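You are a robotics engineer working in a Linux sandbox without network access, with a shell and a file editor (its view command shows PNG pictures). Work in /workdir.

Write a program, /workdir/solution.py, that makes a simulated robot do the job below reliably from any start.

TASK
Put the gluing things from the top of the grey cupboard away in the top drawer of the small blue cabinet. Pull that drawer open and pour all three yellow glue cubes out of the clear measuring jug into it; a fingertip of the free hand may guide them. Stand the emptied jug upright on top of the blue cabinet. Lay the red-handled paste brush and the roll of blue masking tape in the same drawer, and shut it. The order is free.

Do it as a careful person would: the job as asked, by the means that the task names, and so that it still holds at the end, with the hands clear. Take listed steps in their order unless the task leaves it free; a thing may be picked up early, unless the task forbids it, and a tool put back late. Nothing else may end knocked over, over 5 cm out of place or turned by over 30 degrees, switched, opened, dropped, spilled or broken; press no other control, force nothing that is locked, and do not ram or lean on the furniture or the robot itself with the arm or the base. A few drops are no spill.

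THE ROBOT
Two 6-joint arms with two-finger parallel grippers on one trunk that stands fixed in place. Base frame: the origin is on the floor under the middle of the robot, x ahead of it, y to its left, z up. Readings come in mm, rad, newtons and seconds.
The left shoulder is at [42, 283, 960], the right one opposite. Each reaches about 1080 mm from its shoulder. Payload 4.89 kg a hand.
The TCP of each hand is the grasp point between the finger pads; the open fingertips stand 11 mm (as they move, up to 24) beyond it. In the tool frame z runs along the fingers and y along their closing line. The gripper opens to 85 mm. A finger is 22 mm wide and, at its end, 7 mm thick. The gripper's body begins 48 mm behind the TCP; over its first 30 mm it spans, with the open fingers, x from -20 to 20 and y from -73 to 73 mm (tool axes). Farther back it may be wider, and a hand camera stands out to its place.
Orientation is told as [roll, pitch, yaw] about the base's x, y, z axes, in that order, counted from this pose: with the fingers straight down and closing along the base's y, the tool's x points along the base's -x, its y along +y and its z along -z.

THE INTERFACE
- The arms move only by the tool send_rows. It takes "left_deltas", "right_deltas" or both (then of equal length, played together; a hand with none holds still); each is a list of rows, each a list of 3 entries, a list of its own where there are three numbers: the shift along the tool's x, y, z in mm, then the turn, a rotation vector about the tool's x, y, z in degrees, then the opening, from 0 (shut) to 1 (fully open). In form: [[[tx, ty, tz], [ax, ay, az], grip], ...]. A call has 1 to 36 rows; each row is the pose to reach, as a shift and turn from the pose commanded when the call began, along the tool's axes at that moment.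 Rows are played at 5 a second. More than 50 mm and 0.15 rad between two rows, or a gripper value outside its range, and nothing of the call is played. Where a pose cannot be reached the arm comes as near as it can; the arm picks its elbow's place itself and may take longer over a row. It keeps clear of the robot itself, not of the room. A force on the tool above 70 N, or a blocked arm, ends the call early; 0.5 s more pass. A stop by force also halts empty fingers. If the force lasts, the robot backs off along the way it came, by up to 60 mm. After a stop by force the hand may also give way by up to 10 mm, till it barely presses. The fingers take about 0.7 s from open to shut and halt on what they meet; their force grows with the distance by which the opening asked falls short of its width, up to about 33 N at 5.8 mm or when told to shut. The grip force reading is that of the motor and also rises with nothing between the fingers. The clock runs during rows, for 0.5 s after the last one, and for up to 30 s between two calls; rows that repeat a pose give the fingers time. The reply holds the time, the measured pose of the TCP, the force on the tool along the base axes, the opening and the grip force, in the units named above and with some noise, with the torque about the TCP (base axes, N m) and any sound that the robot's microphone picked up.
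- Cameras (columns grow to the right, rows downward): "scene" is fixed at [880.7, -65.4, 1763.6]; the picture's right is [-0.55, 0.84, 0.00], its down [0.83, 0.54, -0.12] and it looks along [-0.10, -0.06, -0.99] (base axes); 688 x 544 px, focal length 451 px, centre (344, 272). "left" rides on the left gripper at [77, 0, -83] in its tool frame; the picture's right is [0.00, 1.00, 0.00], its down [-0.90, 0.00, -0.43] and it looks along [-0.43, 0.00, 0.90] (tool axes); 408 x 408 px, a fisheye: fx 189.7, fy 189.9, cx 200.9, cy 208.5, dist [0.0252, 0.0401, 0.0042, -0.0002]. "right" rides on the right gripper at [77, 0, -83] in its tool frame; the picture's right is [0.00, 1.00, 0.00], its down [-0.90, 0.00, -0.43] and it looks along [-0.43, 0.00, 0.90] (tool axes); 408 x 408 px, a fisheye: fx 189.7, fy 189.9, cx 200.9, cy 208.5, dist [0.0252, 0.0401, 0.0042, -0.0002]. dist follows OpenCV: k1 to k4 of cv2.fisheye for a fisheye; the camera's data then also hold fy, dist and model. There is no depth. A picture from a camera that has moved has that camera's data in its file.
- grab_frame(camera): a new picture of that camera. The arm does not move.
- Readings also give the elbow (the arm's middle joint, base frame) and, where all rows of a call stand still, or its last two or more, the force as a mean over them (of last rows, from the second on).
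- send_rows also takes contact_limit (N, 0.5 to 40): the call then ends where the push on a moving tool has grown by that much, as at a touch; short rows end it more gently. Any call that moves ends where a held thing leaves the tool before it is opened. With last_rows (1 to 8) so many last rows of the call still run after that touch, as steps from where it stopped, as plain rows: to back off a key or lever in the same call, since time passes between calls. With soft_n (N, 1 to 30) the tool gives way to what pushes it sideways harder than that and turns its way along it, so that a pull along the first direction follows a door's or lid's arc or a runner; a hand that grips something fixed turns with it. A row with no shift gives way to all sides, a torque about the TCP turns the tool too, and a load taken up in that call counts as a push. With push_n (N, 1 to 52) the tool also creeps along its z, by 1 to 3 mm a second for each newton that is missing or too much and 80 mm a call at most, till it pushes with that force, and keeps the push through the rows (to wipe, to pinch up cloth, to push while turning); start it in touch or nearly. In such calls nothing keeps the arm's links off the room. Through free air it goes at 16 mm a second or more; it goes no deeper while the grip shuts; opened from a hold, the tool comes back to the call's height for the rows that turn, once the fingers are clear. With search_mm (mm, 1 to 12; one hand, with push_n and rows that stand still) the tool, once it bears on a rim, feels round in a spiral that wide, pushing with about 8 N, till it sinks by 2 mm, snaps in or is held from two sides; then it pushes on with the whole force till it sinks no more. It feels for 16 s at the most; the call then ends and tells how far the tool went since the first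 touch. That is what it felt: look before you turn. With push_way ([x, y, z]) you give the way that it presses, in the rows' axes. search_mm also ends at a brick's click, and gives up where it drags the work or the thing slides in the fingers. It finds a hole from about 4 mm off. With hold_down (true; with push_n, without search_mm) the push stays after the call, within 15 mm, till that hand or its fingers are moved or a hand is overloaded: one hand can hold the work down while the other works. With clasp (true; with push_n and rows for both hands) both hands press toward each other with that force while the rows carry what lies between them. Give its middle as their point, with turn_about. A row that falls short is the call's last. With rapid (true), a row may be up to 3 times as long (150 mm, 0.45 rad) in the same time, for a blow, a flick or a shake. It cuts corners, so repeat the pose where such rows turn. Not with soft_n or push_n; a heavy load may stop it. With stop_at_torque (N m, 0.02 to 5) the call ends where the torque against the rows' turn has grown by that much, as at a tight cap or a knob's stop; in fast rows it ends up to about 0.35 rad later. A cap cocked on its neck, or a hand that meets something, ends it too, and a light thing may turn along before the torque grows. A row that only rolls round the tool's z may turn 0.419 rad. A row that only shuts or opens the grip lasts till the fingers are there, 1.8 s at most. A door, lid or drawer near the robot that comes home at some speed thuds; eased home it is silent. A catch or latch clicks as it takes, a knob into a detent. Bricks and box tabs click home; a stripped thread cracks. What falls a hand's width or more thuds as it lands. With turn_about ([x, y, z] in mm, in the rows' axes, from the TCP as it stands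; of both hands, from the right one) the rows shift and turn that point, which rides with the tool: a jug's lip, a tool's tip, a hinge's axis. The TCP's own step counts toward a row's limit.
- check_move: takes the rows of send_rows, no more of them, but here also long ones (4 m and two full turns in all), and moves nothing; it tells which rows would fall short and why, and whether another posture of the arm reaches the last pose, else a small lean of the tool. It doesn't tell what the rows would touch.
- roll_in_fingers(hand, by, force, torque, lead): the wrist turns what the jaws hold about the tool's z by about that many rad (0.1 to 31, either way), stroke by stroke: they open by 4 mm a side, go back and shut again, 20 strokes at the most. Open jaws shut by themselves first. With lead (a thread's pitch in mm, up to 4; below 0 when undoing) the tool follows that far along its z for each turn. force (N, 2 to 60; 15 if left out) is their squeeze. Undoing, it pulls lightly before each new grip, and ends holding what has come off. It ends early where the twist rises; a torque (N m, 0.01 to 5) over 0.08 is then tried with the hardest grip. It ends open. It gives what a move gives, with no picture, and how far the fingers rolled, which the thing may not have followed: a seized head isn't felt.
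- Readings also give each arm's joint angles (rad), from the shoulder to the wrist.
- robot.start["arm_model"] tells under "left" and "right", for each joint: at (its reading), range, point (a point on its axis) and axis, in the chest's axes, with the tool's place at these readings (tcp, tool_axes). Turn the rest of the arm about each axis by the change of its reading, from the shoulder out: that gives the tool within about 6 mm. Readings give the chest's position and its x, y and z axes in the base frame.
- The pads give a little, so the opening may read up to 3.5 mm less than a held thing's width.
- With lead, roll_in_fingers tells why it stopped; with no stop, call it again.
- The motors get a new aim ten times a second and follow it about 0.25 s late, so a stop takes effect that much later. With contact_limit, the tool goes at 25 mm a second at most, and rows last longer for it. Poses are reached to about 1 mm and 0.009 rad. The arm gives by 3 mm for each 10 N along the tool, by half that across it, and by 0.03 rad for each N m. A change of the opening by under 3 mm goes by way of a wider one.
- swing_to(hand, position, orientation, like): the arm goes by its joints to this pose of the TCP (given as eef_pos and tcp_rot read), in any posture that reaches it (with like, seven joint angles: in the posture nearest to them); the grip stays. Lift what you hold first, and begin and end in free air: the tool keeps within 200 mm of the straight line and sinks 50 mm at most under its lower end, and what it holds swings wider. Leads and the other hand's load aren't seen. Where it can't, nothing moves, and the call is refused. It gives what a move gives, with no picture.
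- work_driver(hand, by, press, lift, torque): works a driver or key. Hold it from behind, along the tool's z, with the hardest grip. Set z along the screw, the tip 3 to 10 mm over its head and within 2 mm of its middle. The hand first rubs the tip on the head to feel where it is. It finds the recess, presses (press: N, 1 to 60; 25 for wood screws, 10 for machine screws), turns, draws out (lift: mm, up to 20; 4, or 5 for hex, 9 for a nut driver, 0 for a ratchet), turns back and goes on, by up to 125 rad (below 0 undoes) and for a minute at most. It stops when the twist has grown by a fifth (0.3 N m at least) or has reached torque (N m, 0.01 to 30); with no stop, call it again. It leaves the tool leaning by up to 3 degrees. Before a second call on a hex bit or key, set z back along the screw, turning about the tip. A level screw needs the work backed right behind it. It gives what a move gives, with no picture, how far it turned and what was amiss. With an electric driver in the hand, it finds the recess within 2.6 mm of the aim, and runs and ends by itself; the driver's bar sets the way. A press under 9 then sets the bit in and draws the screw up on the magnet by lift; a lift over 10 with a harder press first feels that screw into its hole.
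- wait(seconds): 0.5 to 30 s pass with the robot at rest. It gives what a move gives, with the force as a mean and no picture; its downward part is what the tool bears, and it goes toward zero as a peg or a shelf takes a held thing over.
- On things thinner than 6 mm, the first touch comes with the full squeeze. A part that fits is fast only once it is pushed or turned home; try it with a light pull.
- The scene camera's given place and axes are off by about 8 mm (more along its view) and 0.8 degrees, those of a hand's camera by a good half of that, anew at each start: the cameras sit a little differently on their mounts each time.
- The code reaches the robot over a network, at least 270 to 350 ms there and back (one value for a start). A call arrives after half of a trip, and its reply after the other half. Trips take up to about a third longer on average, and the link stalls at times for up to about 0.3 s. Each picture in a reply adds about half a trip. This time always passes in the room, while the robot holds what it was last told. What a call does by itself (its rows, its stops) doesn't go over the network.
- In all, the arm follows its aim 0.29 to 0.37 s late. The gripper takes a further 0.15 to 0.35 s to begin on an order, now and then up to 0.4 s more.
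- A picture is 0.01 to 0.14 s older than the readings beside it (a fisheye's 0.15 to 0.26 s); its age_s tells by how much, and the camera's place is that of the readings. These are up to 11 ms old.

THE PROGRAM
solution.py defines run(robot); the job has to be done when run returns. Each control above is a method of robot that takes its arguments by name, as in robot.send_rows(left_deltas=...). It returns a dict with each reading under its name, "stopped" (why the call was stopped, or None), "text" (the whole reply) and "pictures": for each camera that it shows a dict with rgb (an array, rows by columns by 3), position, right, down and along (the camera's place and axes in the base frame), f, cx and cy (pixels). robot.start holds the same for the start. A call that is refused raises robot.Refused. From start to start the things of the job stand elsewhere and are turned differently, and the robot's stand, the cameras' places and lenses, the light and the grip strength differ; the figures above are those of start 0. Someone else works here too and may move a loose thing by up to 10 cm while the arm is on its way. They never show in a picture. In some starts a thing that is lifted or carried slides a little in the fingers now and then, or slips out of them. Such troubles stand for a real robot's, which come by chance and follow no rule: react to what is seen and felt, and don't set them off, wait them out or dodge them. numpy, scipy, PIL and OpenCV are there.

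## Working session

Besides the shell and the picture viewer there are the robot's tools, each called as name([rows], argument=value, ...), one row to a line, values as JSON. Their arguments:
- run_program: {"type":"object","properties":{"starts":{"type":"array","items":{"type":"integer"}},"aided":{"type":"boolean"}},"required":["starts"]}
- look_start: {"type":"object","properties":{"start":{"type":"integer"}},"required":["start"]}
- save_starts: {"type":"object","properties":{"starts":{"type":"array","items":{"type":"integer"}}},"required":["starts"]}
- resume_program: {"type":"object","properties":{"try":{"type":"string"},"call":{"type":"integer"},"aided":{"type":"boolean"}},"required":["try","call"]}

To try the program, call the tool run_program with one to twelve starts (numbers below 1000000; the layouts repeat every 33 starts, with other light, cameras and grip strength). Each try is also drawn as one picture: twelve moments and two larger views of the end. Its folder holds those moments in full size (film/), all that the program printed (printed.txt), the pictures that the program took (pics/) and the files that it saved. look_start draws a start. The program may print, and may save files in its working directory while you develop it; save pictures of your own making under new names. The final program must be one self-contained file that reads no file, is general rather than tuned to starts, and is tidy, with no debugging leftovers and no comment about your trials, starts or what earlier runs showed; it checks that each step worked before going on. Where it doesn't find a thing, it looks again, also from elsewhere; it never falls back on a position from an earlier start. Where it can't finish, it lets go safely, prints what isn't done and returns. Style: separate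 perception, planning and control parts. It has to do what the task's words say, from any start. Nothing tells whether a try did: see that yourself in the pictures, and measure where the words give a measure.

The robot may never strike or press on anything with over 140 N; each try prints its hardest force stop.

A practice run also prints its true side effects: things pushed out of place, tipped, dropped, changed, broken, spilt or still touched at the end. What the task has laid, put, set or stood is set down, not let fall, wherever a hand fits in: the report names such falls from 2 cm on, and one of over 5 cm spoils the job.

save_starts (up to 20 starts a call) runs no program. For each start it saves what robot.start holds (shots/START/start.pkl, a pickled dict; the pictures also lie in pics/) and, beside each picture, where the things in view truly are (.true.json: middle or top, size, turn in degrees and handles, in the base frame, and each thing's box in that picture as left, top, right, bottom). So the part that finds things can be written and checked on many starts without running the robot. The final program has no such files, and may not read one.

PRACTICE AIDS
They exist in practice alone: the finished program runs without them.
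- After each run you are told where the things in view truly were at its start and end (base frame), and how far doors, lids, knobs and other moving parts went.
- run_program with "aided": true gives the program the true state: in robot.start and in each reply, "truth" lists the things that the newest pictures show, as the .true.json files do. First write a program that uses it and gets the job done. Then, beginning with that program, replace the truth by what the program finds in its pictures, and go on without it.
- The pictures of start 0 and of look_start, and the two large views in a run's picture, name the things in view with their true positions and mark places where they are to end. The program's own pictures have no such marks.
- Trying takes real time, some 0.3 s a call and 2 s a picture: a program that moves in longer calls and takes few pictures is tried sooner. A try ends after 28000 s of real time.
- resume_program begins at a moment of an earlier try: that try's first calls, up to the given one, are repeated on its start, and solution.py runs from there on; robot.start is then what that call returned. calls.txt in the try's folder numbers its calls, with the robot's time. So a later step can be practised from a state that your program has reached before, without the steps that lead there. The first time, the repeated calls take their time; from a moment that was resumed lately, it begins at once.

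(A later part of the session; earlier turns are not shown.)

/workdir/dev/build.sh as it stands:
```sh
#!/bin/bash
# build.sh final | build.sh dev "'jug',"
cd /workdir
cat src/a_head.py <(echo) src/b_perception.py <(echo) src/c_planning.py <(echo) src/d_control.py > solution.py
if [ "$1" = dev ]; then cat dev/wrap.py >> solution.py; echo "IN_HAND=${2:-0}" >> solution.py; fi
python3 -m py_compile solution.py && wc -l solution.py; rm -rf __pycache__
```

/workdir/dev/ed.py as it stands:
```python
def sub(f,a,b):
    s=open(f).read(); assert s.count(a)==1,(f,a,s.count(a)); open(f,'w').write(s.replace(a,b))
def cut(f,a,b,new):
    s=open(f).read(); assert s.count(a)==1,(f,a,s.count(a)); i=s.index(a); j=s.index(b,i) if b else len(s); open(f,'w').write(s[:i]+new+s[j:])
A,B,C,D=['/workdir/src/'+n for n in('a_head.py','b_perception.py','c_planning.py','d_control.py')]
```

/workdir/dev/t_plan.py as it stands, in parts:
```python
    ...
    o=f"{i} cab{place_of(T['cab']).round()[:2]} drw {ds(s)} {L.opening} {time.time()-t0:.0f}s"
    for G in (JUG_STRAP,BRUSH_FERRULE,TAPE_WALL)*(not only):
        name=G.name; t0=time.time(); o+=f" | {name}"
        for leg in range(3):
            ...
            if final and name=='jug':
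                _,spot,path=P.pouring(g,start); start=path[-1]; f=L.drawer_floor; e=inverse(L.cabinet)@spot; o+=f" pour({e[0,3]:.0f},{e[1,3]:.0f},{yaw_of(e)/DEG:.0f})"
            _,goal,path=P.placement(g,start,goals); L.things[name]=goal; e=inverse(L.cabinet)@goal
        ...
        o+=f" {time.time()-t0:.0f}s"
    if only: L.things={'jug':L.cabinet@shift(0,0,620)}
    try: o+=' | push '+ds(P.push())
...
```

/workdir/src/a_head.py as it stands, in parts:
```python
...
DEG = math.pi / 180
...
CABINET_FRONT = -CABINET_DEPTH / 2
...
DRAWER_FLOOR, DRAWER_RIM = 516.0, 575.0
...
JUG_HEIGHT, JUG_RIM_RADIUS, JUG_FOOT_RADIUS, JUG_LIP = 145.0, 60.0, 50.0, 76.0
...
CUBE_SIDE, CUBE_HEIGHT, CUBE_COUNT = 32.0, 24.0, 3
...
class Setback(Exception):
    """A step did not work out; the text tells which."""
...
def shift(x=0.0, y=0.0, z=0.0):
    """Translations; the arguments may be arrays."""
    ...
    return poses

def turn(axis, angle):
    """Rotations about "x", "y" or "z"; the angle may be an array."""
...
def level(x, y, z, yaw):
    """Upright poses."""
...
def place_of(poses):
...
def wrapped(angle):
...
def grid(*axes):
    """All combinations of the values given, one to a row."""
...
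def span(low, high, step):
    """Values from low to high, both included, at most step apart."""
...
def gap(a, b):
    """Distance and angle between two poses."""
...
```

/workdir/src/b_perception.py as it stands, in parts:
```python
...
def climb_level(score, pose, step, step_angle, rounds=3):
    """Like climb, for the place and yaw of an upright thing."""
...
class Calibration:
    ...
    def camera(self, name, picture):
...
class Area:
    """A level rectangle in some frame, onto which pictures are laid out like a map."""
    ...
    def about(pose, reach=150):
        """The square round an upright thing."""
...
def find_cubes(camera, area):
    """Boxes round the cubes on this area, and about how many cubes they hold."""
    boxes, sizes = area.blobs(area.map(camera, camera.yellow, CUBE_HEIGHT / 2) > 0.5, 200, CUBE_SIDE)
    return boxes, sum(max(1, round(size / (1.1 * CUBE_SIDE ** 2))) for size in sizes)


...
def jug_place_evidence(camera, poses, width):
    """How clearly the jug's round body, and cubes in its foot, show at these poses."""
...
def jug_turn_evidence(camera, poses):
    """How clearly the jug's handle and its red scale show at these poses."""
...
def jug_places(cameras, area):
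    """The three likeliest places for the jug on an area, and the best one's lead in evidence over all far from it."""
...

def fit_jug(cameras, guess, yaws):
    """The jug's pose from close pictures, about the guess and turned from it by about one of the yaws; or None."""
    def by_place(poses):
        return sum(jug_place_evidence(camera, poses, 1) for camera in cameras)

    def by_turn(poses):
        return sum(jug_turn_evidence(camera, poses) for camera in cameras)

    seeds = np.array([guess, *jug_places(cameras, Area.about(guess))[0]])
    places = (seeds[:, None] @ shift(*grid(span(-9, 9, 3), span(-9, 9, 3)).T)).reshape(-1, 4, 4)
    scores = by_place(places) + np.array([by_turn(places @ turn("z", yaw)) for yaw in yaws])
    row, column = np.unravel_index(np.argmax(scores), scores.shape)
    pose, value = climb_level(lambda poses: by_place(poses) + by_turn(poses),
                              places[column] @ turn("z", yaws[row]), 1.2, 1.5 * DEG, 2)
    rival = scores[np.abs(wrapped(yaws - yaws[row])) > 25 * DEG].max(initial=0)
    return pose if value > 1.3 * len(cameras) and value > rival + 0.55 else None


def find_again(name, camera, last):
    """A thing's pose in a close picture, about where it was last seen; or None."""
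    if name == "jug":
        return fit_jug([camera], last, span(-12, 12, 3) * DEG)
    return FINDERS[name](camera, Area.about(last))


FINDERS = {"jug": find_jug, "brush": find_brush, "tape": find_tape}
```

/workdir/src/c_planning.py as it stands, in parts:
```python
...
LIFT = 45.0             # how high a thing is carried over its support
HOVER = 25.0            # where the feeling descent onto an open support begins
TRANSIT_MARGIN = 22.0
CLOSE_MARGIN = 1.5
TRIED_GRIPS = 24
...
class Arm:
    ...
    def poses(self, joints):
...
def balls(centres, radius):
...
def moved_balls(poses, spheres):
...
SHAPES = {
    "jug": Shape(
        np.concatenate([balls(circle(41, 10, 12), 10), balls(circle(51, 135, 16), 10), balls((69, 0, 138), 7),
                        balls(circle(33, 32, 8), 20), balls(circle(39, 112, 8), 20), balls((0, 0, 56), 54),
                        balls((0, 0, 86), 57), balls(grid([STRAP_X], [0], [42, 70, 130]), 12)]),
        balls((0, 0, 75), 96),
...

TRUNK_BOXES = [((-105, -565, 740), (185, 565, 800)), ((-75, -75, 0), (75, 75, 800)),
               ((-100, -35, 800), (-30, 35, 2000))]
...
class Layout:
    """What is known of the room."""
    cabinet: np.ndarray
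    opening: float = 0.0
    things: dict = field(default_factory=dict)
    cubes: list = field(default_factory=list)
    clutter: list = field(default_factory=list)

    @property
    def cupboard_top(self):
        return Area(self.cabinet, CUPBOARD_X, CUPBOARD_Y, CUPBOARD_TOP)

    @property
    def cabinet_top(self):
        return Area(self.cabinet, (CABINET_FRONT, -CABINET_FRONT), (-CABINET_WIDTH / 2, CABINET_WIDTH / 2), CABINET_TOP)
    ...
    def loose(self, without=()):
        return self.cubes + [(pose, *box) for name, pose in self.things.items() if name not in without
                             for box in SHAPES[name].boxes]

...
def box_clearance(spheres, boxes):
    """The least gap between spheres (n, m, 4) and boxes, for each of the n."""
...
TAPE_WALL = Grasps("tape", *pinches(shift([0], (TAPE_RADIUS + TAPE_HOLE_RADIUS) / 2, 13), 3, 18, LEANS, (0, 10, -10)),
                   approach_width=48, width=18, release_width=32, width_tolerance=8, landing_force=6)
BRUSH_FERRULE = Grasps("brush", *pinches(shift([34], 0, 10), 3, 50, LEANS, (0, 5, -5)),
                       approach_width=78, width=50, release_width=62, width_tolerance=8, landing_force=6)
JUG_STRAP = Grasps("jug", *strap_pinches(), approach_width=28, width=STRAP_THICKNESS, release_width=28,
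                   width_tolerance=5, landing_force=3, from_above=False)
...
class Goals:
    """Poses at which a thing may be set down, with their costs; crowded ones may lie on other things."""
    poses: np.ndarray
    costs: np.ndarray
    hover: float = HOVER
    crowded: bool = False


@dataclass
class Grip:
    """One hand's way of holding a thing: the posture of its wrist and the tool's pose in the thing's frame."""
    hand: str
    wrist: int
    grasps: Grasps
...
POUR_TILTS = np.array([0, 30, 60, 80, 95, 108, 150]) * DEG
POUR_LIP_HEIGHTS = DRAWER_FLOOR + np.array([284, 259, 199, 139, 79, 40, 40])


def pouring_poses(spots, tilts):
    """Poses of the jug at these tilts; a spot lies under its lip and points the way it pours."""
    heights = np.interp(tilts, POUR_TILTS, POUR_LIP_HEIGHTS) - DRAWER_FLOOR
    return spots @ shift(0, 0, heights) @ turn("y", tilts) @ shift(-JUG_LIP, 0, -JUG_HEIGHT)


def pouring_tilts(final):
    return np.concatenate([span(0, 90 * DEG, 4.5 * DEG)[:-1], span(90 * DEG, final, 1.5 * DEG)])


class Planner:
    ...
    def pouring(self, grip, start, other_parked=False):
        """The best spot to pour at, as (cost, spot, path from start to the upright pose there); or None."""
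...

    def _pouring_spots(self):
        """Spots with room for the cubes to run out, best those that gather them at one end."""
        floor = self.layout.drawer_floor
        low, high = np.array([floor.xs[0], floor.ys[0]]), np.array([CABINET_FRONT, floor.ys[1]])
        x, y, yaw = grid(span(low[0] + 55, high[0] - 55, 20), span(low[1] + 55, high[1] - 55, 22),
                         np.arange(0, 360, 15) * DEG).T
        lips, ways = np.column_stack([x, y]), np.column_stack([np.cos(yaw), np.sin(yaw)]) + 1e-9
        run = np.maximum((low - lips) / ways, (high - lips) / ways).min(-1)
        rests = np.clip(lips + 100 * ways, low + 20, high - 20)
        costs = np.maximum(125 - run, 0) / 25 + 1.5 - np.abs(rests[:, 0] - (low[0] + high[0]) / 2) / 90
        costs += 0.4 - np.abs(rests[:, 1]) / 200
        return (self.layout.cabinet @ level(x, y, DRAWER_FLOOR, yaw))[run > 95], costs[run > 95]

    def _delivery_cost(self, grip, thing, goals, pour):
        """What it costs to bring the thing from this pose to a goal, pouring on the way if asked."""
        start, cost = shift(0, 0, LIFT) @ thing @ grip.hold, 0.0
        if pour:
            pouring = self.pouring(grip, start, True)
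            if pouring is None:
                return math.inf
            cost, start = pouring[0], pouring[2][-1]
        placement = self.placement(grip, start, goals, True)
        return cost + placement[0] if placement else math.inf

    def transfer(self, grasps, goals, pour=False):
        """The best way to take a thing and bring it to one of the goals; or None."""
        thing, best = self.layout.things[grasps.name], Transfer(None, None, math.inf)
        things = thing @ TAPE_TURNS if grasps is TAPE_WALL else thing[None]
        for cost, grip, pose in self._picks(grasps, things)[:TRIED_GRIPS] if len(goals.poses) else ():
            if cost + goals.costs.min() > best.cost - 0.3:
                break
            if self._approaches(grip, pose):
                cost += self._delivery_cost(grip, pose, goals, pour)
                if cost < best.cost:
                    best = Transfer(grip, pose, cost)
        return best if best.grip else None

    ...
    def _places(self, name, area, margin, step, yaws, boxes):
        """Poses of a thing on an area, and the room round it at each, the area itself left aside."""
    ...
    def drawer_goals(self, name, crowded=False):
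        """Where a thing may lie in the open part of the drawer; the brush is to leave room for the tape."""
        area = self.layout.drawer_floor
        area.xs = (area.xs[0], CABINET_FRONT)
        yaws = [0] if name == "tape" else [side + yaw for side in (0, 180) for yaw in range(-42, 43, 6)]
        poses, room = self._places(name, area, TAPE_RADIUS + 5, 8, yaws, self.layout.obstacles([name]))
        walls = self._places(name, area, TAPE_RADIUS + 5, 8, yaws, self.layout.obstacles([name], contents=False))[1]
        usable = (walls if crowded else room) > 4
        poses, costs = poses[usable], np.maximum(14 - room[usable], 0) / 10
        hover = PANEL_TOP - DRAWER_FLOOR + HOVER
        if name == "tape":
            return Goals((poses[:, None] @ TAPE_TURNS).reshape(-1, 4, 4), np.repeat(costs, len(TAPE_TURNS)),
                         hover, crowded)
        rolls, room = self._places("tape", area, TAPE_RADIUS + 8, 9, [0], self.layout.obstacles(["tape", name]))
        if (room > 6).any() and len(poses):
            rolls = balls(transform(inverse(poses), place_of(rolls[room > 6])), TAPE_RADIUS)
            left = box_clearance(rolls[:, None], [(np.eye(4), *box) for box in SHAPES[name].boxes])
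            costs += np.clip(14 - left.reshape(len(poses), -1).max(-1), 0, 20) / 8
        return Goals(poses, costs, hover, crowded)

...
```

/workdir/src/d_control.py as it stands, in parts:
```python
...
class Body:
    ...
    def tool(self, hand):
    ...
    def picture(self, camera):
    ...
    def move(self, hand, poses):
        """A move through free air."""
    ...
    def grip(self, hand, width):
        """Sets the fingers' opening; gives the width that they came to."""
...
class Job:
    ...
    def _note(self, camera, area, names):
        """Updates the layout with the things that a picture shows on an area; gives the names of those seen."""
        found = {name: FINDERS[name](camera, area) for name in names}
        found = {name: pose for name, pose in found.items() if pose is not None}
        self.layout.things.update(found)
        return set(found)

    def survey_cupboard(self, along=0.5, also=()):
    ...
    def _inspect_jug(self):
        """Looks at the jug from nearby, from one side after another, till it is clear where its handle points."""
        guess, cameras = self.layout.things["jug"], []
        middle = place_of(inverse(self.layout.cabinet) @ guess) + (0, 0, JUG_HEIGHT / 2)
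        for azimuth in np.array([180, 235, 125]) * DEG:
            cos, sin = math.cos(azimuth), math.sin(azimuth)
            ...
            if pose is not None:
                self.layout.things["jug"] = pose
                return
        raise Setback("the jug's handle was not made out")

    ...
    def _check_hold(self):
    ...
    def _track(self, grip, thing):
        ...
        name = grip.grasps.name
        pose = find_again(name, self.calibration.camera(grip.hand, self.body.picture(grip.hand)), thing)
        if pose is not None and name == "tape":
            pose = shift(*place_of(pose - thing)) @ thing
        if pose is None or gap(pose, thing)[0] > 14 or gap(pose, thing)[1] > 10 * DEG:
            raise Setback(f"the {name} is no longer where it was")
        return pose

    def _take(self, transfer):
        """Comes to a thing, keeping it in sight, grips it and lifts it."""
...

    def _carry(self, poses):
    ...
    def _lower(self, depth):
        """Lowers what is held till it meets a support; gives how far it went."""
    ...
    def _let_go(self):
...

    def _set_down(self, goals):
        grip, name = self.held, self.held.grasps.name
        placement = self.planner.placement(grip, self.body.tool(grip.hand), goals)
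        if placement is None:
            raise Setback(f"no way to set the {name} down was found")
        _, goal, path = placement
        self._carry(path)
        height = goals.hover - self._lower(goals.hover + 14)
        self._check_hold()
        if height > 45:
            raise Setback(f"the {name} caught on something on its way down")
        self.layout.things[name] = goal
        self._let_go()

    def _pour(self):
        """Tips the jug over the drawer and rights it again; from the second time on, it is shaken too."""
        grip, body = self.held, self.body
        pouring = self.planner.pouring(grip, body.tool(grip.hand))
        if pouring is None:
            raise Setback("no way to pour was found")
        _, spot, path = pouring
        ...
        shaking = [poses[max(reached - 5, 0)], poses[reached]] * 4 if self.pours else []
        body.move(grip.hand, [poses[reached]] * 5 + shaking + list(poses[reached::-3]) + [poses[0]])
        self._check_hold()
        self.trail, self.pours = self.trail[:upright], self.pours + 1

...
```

View /workdir/dev/m.png

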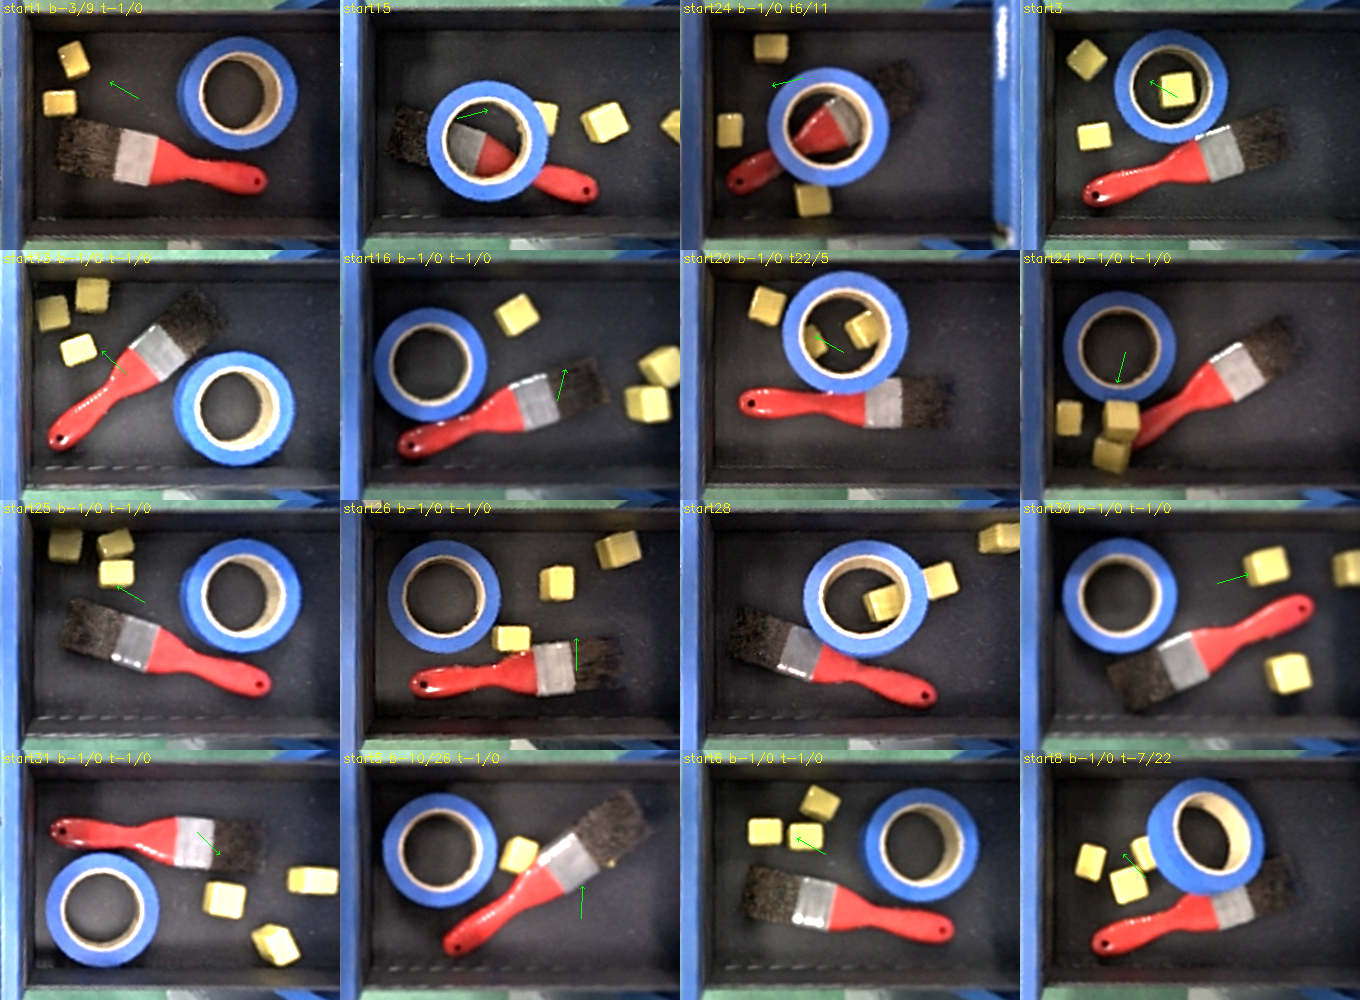

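```bash
cd /workdir; mkdir -p dev/v1; cp src/* dev/v1/; cat > /tmp/e.py <<'E'
exec(open('/workdir/dev/ed.py').read())
cut(B,"def fit_jug","FINDERS = {",'''def fit_jug(cameras, guess, yaws):
    """The jug's pose from close pictures, about the guess and turned from it by about one of the yaws; or None."""
    def by_place(poses):
        return sum(jug_place_evidence(camera, poses, 1) for camera in cameras)

    def by_turn(poses):
        return sum(jug_turn_evidence(camera, poses) for camera in cameras)

    seeds = np.array([guess, *jug_places(cameras, Area.about(guess))[0]])
    places = (seeds[:, None] @ shift(*grid(span(-9, 9, 3), span(-9, 9, 3)).T)).reshape(-1, 4, 4)
    scores = by_place(places) + np.array([by_turn(places @ turn("z", yaw)) for yaw in yaws])
    row, column = np.unravel_index(np.argmax(scores), scores.shape)
    pose, value = climb_level(lambda poses: by_place(poses) + by_turn(poses),
                              places[column] @ turn("z", yaws[row]), 1.2, 1.5 * DEG, 2)
    rival = scores[np.abs(wrapped(yaws - yaws[row])) > 25 * DEG].max(initial=0)
    return pose if value > len(cameras) and value > rival + 0.55 else None


def find_again(name, camera, last):
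    """A thing's pose in a close picture, if it is still about where it was last seen; or None."""
    if name == "jug":
        pose = fit_jug([camera], last, np.zeros(1))
        return last if pose is not None and gap(pose, last)[0] < 7 else None
    pose = FINDERS[name](camera, Area.about(last))
    return pose if pose is not None and gap(pose, last)[0] < 14 and gap(pose, last)[1] < 10 * DEG else None


''')
sub(B,"round(size / (1.1 * CUBE_SIDE ** 2))","round(size / (1.4 * CUBE_SIDE ** 2))")
cut(D,'''        pose = find_again(name''','''    def _take''','''        pose = find_again(name, self.calibration.camera(grip.hand, self.body.picture(grip.hand)), thing)
        if pose is None:
            raise Setback(f"the {name} is no longer where it was")
        return pose

''')
sub(C,'''TRUNK_BOXES =''','''JUG_ANY_TURN = [((-x, -y, 0), (x, y, JUG_HEIGHT + 10)) for x, y in ((112, 45), (87, 87), (45, 112))]
TRUNK_BOXES =''')
sub(C,'''    things: dict = field(default_factory=dict)
''','''    things: dict = field(default_factory=dict)
    jug_turn_known: bool = False
''')
sub(C,'''        return self.cubes + [(pose, *box) for name, pose in self.things.items() if name not in without
                             for box in SHAPES[name].boxes]''','''        return self.cubes + [(pose, *box) for name, pose in self.things.items() if name not in without
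                             for box in (SHAPES[name].boxes if name != "jug" or self.jug_turn_known else JUG_ANY_TURN)]''')
cut(C,'''    def _pouring_spots''','''    def _delivery_cost''','''    def _pouring_spots(self):
        """Spots with room for the cubes to run out, best those where they land on the bare floor."""
        floor = self.layout.drawer_floor
        low, high = np.array([floor.xs[0], floor.ys[0]]), np.array([CABINET_FRONT, floor.ys[1]])
        x, y, yaw = grid(span(low[0] + 50, high[0] - 50, 18), span(low[1] + 50, high[1] - 50, 20),
                         np.arange(0, 360, 15) * DEG).T
        lips, ways = np.column_stack([x, y]), np.column_stack([np.cos(yaw), np.sin(yaw)]) + 1e-9
        run = np.maximum((low - lips) / ways, (high - lips) / ways).min(-1)
        spots = (self.layout.cabinet @ level(x, y, DRAWER_FLOOR, yaw))[run > 95]
        costs = np.maximum(125 - run[run > 95], 0) / 25
        landing = balls(grid(span(0, 60, 15), (-15, 15), [5]), 20)
        for name, weight in (("tape", 3.0), ("brush", 1.0)):
            boxes = self.layout.loose(set(SHAPES) - {name})
            covered = box_clearance(moved_balls(spots, landing).reshape(-1, 1, 4), boxes) < 0
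            costs += weight * covered.reshape(len(spots), -1).mean(-1)
        return spots, costs

''')
E
python3 /tmp/e.py
python3 - <<'E'
s=open('/workdir/dev/t_plan.py').read()
s=s.replace("for G in (JUG_STRAP,BRUSH_FERRULE,TAPE_WALL)*(not only):\n        name=G.name;","for G in (BRUSH_FERRULE,TAPE_WALL,JUG_STRAP)*(not only):\n        name=G.name; L.jug_turn_known=name=='jug';")
s=s.replace("_,spot,path=P.pouring(g,start);","pc,spot,path=P.pouring(g,start); SP=spot;").replace('pour({e[0,3]:.0f}','pour[{pc:.1f}]({e[0,3]:.0f}')
s=s.replace("    if only: L.things=","    L.jug_turn_known=False\n    if not only: pickle.dump((L.cabinet,L.opening,dict(L.things),SP),open(f'/tmp/plan{i}.pk','wb'))\n    if only: L.things=")
open('/workdir/dev/t_plan.py','w').write(s)
E
export OMP_NUM_THREADS=1; (timeout 560 python3 dev/t_plan.py $(seq 0 2 32) > /tmp/a.txt & timeout 560 python3 dev/t_plan.py $(seq 1 2 31) > /tmp/b.txt; wait); cat /tmp/a.txt /tmp/b.txt | sort -n | sed -E 's/cab\[[^]]*\] drw [^|]*//'
```

```text
0 | brush r+1 c0.1 l0 (-339,38,-168) 1s | tape r+1 c1.5 l24 (-140,-618,-165) > r+1 c0.5 l0 (-269,-30,72) 11s | jug r-1 c1.6 l87 pour[0.4](-375,-49,135) (-74,0,84) 1s | push l-1 p22-35
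1 | brush r+1 c0.1 l0 (-347,-38,168) 1s | tape NONE 32s | jug r-1 c0.7 l87 pour[0.0](-357,29,150) (0,21,84) 0s | push l-1 p10-35
2 | brush r+1 c0.1 l0 (-347,-30,162) 1s | tape NONE 1s | jug r-1 c1.5 l78 pour[0.3](-357,29,150) (-50,0,108) 1s | push r+1 p22-35
3 | brush r+1 c0.2 l0 (-355,8,-144) 1s | tape r+1 c0.8 l0 (-269,-30,90) 0s | jug r-1 c2.0 l87 pour[0.5](-357,29,150) (-50,0,84) 1s | push l-1 p10-35
4 | brush r+1 c0.8 l12 (-339,-38,12) 1s | tape r+1 c1.4 l24 (-140,-618,45) > r+1 c0.7 l0 (-409,30,-54) 16s | jug r-1 c1.6 l87 pour[1.0](-286,-10,105) (0,21,84) 1s | push l-1 p22-35
5 | brush r+1 c0.1 l0 (-323,-8,36) 1s | tape r+1 c0.9 l0 (-140,-618,90) > r+1 c0.8 l0 (-409,30,-54) 12s | jug r+1 c2.5 l0 (-140,-298,75) > l-1 c2.7 l68 pour[1.6](-286,-49,75) (0,0,72) 12s | push l-1 p2-35
6 | brush r+1 c0.1 l0 (-355,8,-144) 1s | tape r+1 c1.2 l12 (-140,-618,120) > r+1 c0.7 l0 (-269,-30,0) 9s | jug r-1 c2.0 l87 pour[1.6](-357,29,150) (0,0,72) 1s | push r-1 p10-35
7 | brush r+1 c0.1 l0 (-347,23,-156) 1s | tape r+1 c1.5 l24 (-140,-618,45) > r+1 c0.7 l0 (-269,-30,90) 16s | jug r-1 c1.4 l78 pour[0.7](-357,29,150) (0,0,96) 1s | push l-1 p22-35
8 | brush r+1 c0.2 l0 (-355,8,-144) 1s | tape r+1 c2.3 l35 (-269,-30,90) 0s | jug r-1 c2.1 l87 pour[0.5](-357,29,150) (-99,-21,84) 1s | push r+1 p22-35
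9 | brush r+1 c0.2 l0 (37,-618,15) > r+1 c0.1 l0 (-339,-38,12) 21s | tape r+1 c0.5 l0 (-140,-618,60) > r+1 c0.6 l0 (-409,30,-54) 18s | jug r+1 c1.0 l0 (37,-578,-120) > r-1 c0.8 l87 pour[0.5](-321,49,-30) (-0,0,-72) 2s | push r+1 p35-35
10 | brush r+1 c0.6 l12 (-96,-618,30) > r+1 c0.1 l0 (-323,-15,30) 21s | tape r+1 c1.7 l35 (-140,-618,60) > r+1 c0.6 l0 (-409,30,-54) 17s | jug r-1 c1.2 l87 pour[0.9](-286,-49,90) (0,0,72) 1s | push l-1 p22-35
11 | brush r+1 c0.6 l12 (-355,23,-156) 1s | tape r+1 c1.6 l24 (-140,-618,-150) > r+1 c0.3 l0 (-269,-30,72) 11s | jug r-1 c2.3 l87 pour[0.7](-357,29,150) (-99,-21,84) 1s | push r+1 p10-35
12 | brush r+1 c0.2 l0 (-323,8,-36) 1s | tape r+1 c1.7 l24 (-409,-30,-108) 2s | jug r-1 c2.2 l87 pour[1.0](-303,-49,105) (-74,0,84) 2s | push l-1 p22-35
13 | brush r+1 c1.1 l12 (-96,-618,180) > r+1 c0.7 l0 (-96,-618,180) > NONE 86s | tape r+1 c3.1 l16 (-277,15,54) 1s | jug r-1 c0.3 l87 pour[0.0](-357,-49,120) (0,0,72) 1s | push r-1 p35-35
14 | brush r+1 c0.3 l0 (-339,-38,12) 1s | tape r+1 c0.8 l0 (-140,-618,90) > r+1 c0.6 l0 (-409,30,144) 19s | jug r-1 c1.8 l78 pour[1.0](-286,-10,105) (0,0,96) 2s | push l-1 p22-35
15 | brush r+1 c4.7 l35 (-140,-618,105) > r+1 c3.3 l35 (-355,15,-150) 3s | tape r+1 c6.3 l52 (-140,-618,45) > r+1 c4.5 l35 (-362,-38,90) CROWDED 20s | jug l+1 c4.0 l68 pour[2.8](-392,29,30) (0,0,48) 1s | push l+1 p22-35
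16 | brush r+1 c1.1 l13 (-355,8,-144) 2s | tape r+1 c2.1 l24 (-277,-38,90) 0s | jug l-1 c2.4 l87 pour[1.5](-375,-29,75) (0,0,72) 1s | push l+1 p22-35
17 | brush r+1 c0.2 l0 (-331,-23,24) 1s | tape r+1 c0.8 l0 (-409,30,144) 0s | jug r-1 c2.5 l87 pour[1.0](-303,-49,105) (-99,-21,84) 1s | push r+1 p22-35
19 | brush r+1 c0.6 l12 (-323,8,-36) 1s | tape r+1 c1.5 l24 (-140,-618,-165) > r+1 c0.7 l0 (-409,-30,36) 15s | jug r-1 c1.5 l87 pour[1.1](-303,-10,120) (0,0,72) 1s | push r-1 p10-35
21 | brush r+1 c0.7 l0 (-96,-618,-165) > r+1 c0.7 l0 (-96,-618,-165) > NONE 76s | tape NONE 38s | jug l+1 c1.3 l68 pour[0.2](-357,29,0) (0,0,48) 1s | push l-1 p22-35
23 | brush r+1 c0.1 l0 (-331,-38,12) 1s | tape r+1 c0.5 l0 (-140,-618,90) > r+1 c0.5 l0 (-409,30,144) 17s | jug l+1 c1.5 l68 pour[0.4](-321,49,0) (0,0,48) 2s | push l-1 p22-35
25 | brush r+1 c1.1 l24 (-96,-618,30) > r+1 c0.5 l12 (-339,-30,18) 24s | tape r+1 c0.9 l0 (-140,-618,30) > r+1 c0.9 l0 (-409,30,-54) 18s | jug r-1 c4.9 l78 pour[2.4](-286,-10,105) (-0,0,96) 1s | push r+1 p35-35
27 | brush r+1 c0.1 l0 (-339,38,-12) 1s | tape r+1 c0.6 l0 (-140,-618,75) > r+1 c0.5 l0 (-409,-30,36) 13s | jug r-1 c4.3 l68 pour[3.3](-357,49,180) (0,0,96) 0s | push l-1 p2-35
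29 | brush r+1 c0.2 l0 (-140,-618,-90) > r+1 c0.2 l0 (-355,8,-144) 21s | tape r+1 c1.0 l0 (37,-578,90) > r+1 c1.9 l10 (-269,-30,90) 27s | jug r-1 c1.3 l78 pour[0.5](-357,29,150) (0,0,96) 1s | push l-1 p22-35Traceback (most recent call last):
  File "/workdir/dev/t_plan.py", line 30, in <module>
    try: t,goals=P.delivery(G,ch,name=='jug',leg<2)
                 ~~~~~~~~~~^^^^^^^^^^^^^^^^^^^^^^^^
  File "<string>", line 1415, in delivery
  File "<string>", line 1367, in relay_goals
    return umr_minimum(a, axis, None, out, keepdims, initial, where)
ValueError: zero-size array to reduction operation minimum which has no identity
```

```bash
cd /workdir; cat > /tmp/e.py <<'E'
exec(open('/workdir/dev/ed.py').read())
old=open('/workdir/dev/v1/c_planning.py').read()
cut(C,'''    def _pouring_spots''','''    def _delivery_cost''',old[old.index('    def _pouring_spots'):old.index('    def _delivery_cost')])
sub(C,'''[:TRIED_GRIPS] if len(goals.poses) else ():
            for hand, wrist''','''[:TRIED_GRIPS] if len(goals.poses) and len(poses) else ():
            for hand, wrist''')
cut(C,'''def pouring_poses''','''def pouring_tilts''','''def pouring_poses(spots, tilts, lowest=0.0):
    """Poses of the jug at these tilts; a spot lies under its lip and points the way it pours."""
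    heights = np.maximum(np.interp(tilts, POUR_TILTS, POUR_LIP_HEIGHTS), lowest)
    return spots @ shift(0, 0, heights) @ turn("y", tilts) @ shift(-JUG_LIP, 0, -JUG_HEIGHT)


''')
sub(C,"POUR_LIP_HEIGHTS = DRAWER_FLOOR + np.array([284, 259, 199, 139, 79, 40, 40])","POUR_LIP_HEIGHTS = (284, 259, 199, 139, 79, 40, 40)")
sub(C,'''    crowded: bool = False

''','''    crowded: bool = False

    def away_from(self, goal):
        """The goals that are not at about this place."""
        far = np.linalg.norm(place_of(self.poses - goal), axis=1) > 30
        return Goals(self.poses[far], self.costs[far], self.hover, self.crowded)

''')
sub(C,'''        rolls, room = self._places("tape", area''','''        costs += 3 * (box_clearance(moved_balls(poses, BRUSH_NECK), self.layout.cubes) < 0)
        rolls, room = self._places("tape", area''')
sub(C,'''JUG_ANY_TURN =''','''# Propped up here, the brush would tip its handle up too high for the drawer to shut.
BRUSH_NECK = balls(grid([-20, 0, 20], [0], [8]), 16)
JUG_ANY_TURN =''')
sub(C,'''HOVER = 25.0            # where the feeling descent onto an open support begins
''','''HOVER = 25.0            # where the feeling descent onto an open support begins
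HIGHEST_REST = 38.0     # how high a thing may come to rest on others in the drawer
''')
cut(D,'''    def _set_down''','''    def _pour(self)''','''    def _set_down(self, goals):
        """Sets what is held down at one of the goals; where it catches on something, at another."""
        grip, name = self.held, self.held.grasps.name
        for _ in range(3):
            placement = self.planner.placement(grip, self.body.tool(grip.hand), goals)
            if placement is None:
                break
            _, goal, path = placement
            self._carry(path)
            height = goals.hover - self._lower(goals.hover + 14)
            self._check_hold()
            if height <= HIGHEST_REST:
                self.layout.things[name] = goal
                self._let_go()
                return
            self._carry(path[-1:])
            goals = goals.away_from(goal)
        raise Setback(f"no way to set the {name} down was found")

''')
sub(D,'''        body.move(grip.hand, [poses[reached]] * 5 + shaking + list(poses[reached::-3]) + [poses[0]])
''','''        righting = pouring_poses(spot, tilts[reached::-3], lowest=70) @ grip.hold
        body.move(grip.hand, [*[poses[reached]] * 5, *shaking, *[righting[0]] * 3, *righting, poses[0]])
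''')
sub(D,'''        self.layout.things.update(found)
''','''        self.layout.things.update(found)
        self.layout.jug_turn_known &= "jug" not in found
''')
sub(D,'''                self.layout.things["jug"] = pose
''','''                self.layout.things["jug"], self.layout.jug_turn_known = pose, True
''')
E
python3 /tmp/e.py
python3 - <<'E'
s=open('/workdir/dev/t_plan.py').read()
s=s.replace("(BRUSH_FERRULE,TAPE_WALL,JUG_STRAP)","(JUG_STRAP,BRUSH_FERRULE,TAPE_WALL)")
open('/workdir/dev/t_plan.py','w').write(s)
E
export OMP_NUM_THREADS=1; (timeout 560 python3 dev/t_plan.py $(seq 0 2 32) > /tmp/a.txt & timeout 560 python3 dev/t_plan.py $(seq 1 2 31) > /tmp/b.txt; wait); cat /tmp/a.txt /tmp/b.txt | sort -n | sed -E 's/cab\[[^]]*\] drw [^|]*//; s/\([^)]*\)//g'
```

```text
0 | jug r-1 c1.4 l78 pour[0.3]  1s | brush r+1 c0.6 l0  1s | tape r+1 c1.6 l24  0s | push l-1 p22-35
1 | jug r-1 c1.0 l87 pour[0.4]  1s | brush r+1 c0.2 l0  1s | tape r+1 c0.7 l0  0s | push l-1 p10-35
2 | jug r-1 c1.4 l78 pour[0.2]  1s | brush r+1 c0.1 l0  1s | tape r+1 c2.5 l45  0s | push r+1 p22-35
3 | jug r-1 c1.6 l78 pour[0.5]  1s | brush r+1 c0.2 l0  1s | tape r+1 c0.8 l0  0s | push l-1 p10-35
4 | jug r-1 c0.9 l87 pour[0.2]  1s | brush r+1 c0.8 l12  1s | tape r+1 c1.6 l24  0s | push l-1 p22-35
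5 | jug r-1 c3.2 l87 pour[1.8]  1s | brush r+1 c0.2 l0  1s | tape r+1 c0.7 l0  0s | push l-1 p2-35
6 | jug r-1 c1.8 l87 pour[1.4]  1s | brush r+1 c0.1 l0  1s | tape r+1 c1.2 l12  0s | push r-1 p10-35
7 | jug r-1 c1.0 l78 pour[0.3]  1s | brush r+1 c0.1 l0  1s | tape r+1 c1.6 l24  0s | push l-1 p22-35
8 | jug r-1 c1.8 l87 pour[0.2]  1s | brush r+1 c0.2 l0  1s | tape r+1 c2.7 l35  3s | push r+1 p22-35
9 | jug r+1 c1.4 l0  > r-1 c1.3 l87 pour[1.0]  7s | brush r+1 c1.2 l5  2s | tape r+1 c0.9 l0  1s | push r+1 p35-35
10 | jug r-1 c0.6 l87 pour[0.2]  1s | brush r+1 c0.8 l12  1s | tape r+1 c1.4 l24  0s | push l-1 p22-35
11 | jug r-1 c1.8 l87 pour[0.2]  1s | brush r+1 c0.6 l12  1s | tape r+1 c1.6 l24  2s | push r+1 p10-35
12 | jug r-1 c1.4 l78 pour[0.3]  1s | brush r+1 c0.6 l0  1s | tape r+1 c1.6 l24  0s | push l-1 p22-35
13 | jug r-1 c0.7 l87 pour[0.3]  0s | brush r+1 c0.6 l12  1s | tape r+1 c1.6 l35  0s | push r-1 p35-35
14 | jug r-1 c1.1 l87 pour[0.2]  1s | brush r+1 c0.3 l0  1s | tape r+1 c0.7 l0  0s | push l-1 p22-35
15 | jug l+1 c3.4 l68 pour[2.1]  1s | brush r+1 c6.7 l45  > l+1 c3.6 l24  2s | tape r+1 c6.1 l36  CROWDED 1s | push l+1 p22-35
16 | jug l-1 c1.6 l87 pour[0.7]  1s | brush r+1 c1.7 l24  2s | tape r+1 c2.0 l24  0s | push l+1 p22-35
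17 | jug r-1 c1.8 l87 pour[0.2]  1s | brush r+1 c0.3 l0  1s | tape r+1 c0.8 l0  0s | push r+1 p22-35
18 | jug r-1 c1.2 l87 pour[0.4]  0s | brush r+1 c0.3 l0  1s | tape r+1 c1.2 l12  0s | push l-1 p10-35
19 | jug r-1 c1.8 l87 pour[1.4]  1s | brush r+1 c0.7 l12  1s | tape r+1 c1.2 l12  0s | push r-1 p10-35
20 | jug r-1 c1.2 l78 pour[0.5]  1s | brush r+1 c0.8 l0  1s | tape r+1 c1.2 l12  0s | push l-1 p10-35
21 | jug l-1 c1.9 l87 pour[0.7]  2s | brush r+1 c0.8 l0  1s | tape r+1 c1.9 l24  0s | push l-1 p22-35
22 | jug r-1 c1.0 l78 pour[0.3]  1s | brush r+1 c0.7 l0  1s | tape r+1 c1.2 l12  0s | push l-1 p22-35
23 | jug r-1 c1.4 l78 pour[0.3]  2s | brush r+1 c0.4 l0  1s | tape r+1 c0.8 l0  0s | push l-1 p22-35
24 | jug r+1 c2.0 l0  > l+1 c1.9 l87 pour[0.5]  8s | brush r+1 c0.3 l0  1s | tape r+1 c0.7 l0  1s | push r+1 p14-35
25 | jug r-1 c3.5 l68 pour[0.8]  1s | brush r+1 c0.4 l0  1s | tape r+1 c0.7 l0  0s | push r+1 p35-35
26 | jug r-1 c1.3 l87 pour[0.9]  1s | brush r+1 c5.4 l24  6s | tape l+1 c3.6 l12  CROWDED 0s | push r-1 p22-35
27 | jug r-1 c2.3 l87 pour[1.8]  1s | brush r+1 c2.5 l13  2s | tape r+1 c1.2 l0  0s | push l-1 p2-35
28 | jug r+1 c1.5 l15  > l-1 c1.1 l87 pour[0.7]  5s | brush r+1 c2.0 l12  2s | tape r+1 c2.6 l35  0s | push l+1 p22-35
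29 | jug r-1 c1.0 l78 pour[0.3]  1s | brush r+1 c0.2 l0  1s | tape r+1 c1.0 l0  0s | push l-1 p22-35
30 | jug l+1 c2.5 l68 pour[1.5]  2s | brush r+1 c1.7 l12  2s | tape r+1 c1.3 l0  0s | push l-1 p18-38
31 | jug r+1 c1.6 l0  > r-1 c1.4 l87 pour[1.1]  7s | brush r+1 c2.6 l0  1s | tape r+1 c2.1 l0  CROWDED 1s | push r-1 p35-35
32 | jug r-1 c1.8 l87 pour[0.2]  1s | brush r+1 c0.9 l12  1s | tape r+1 c2.0 l35  0s | push r+1 p22-35
```

```bash
cd /workdir; dev/build.sh dev
```

```text
1979 solution.py
```

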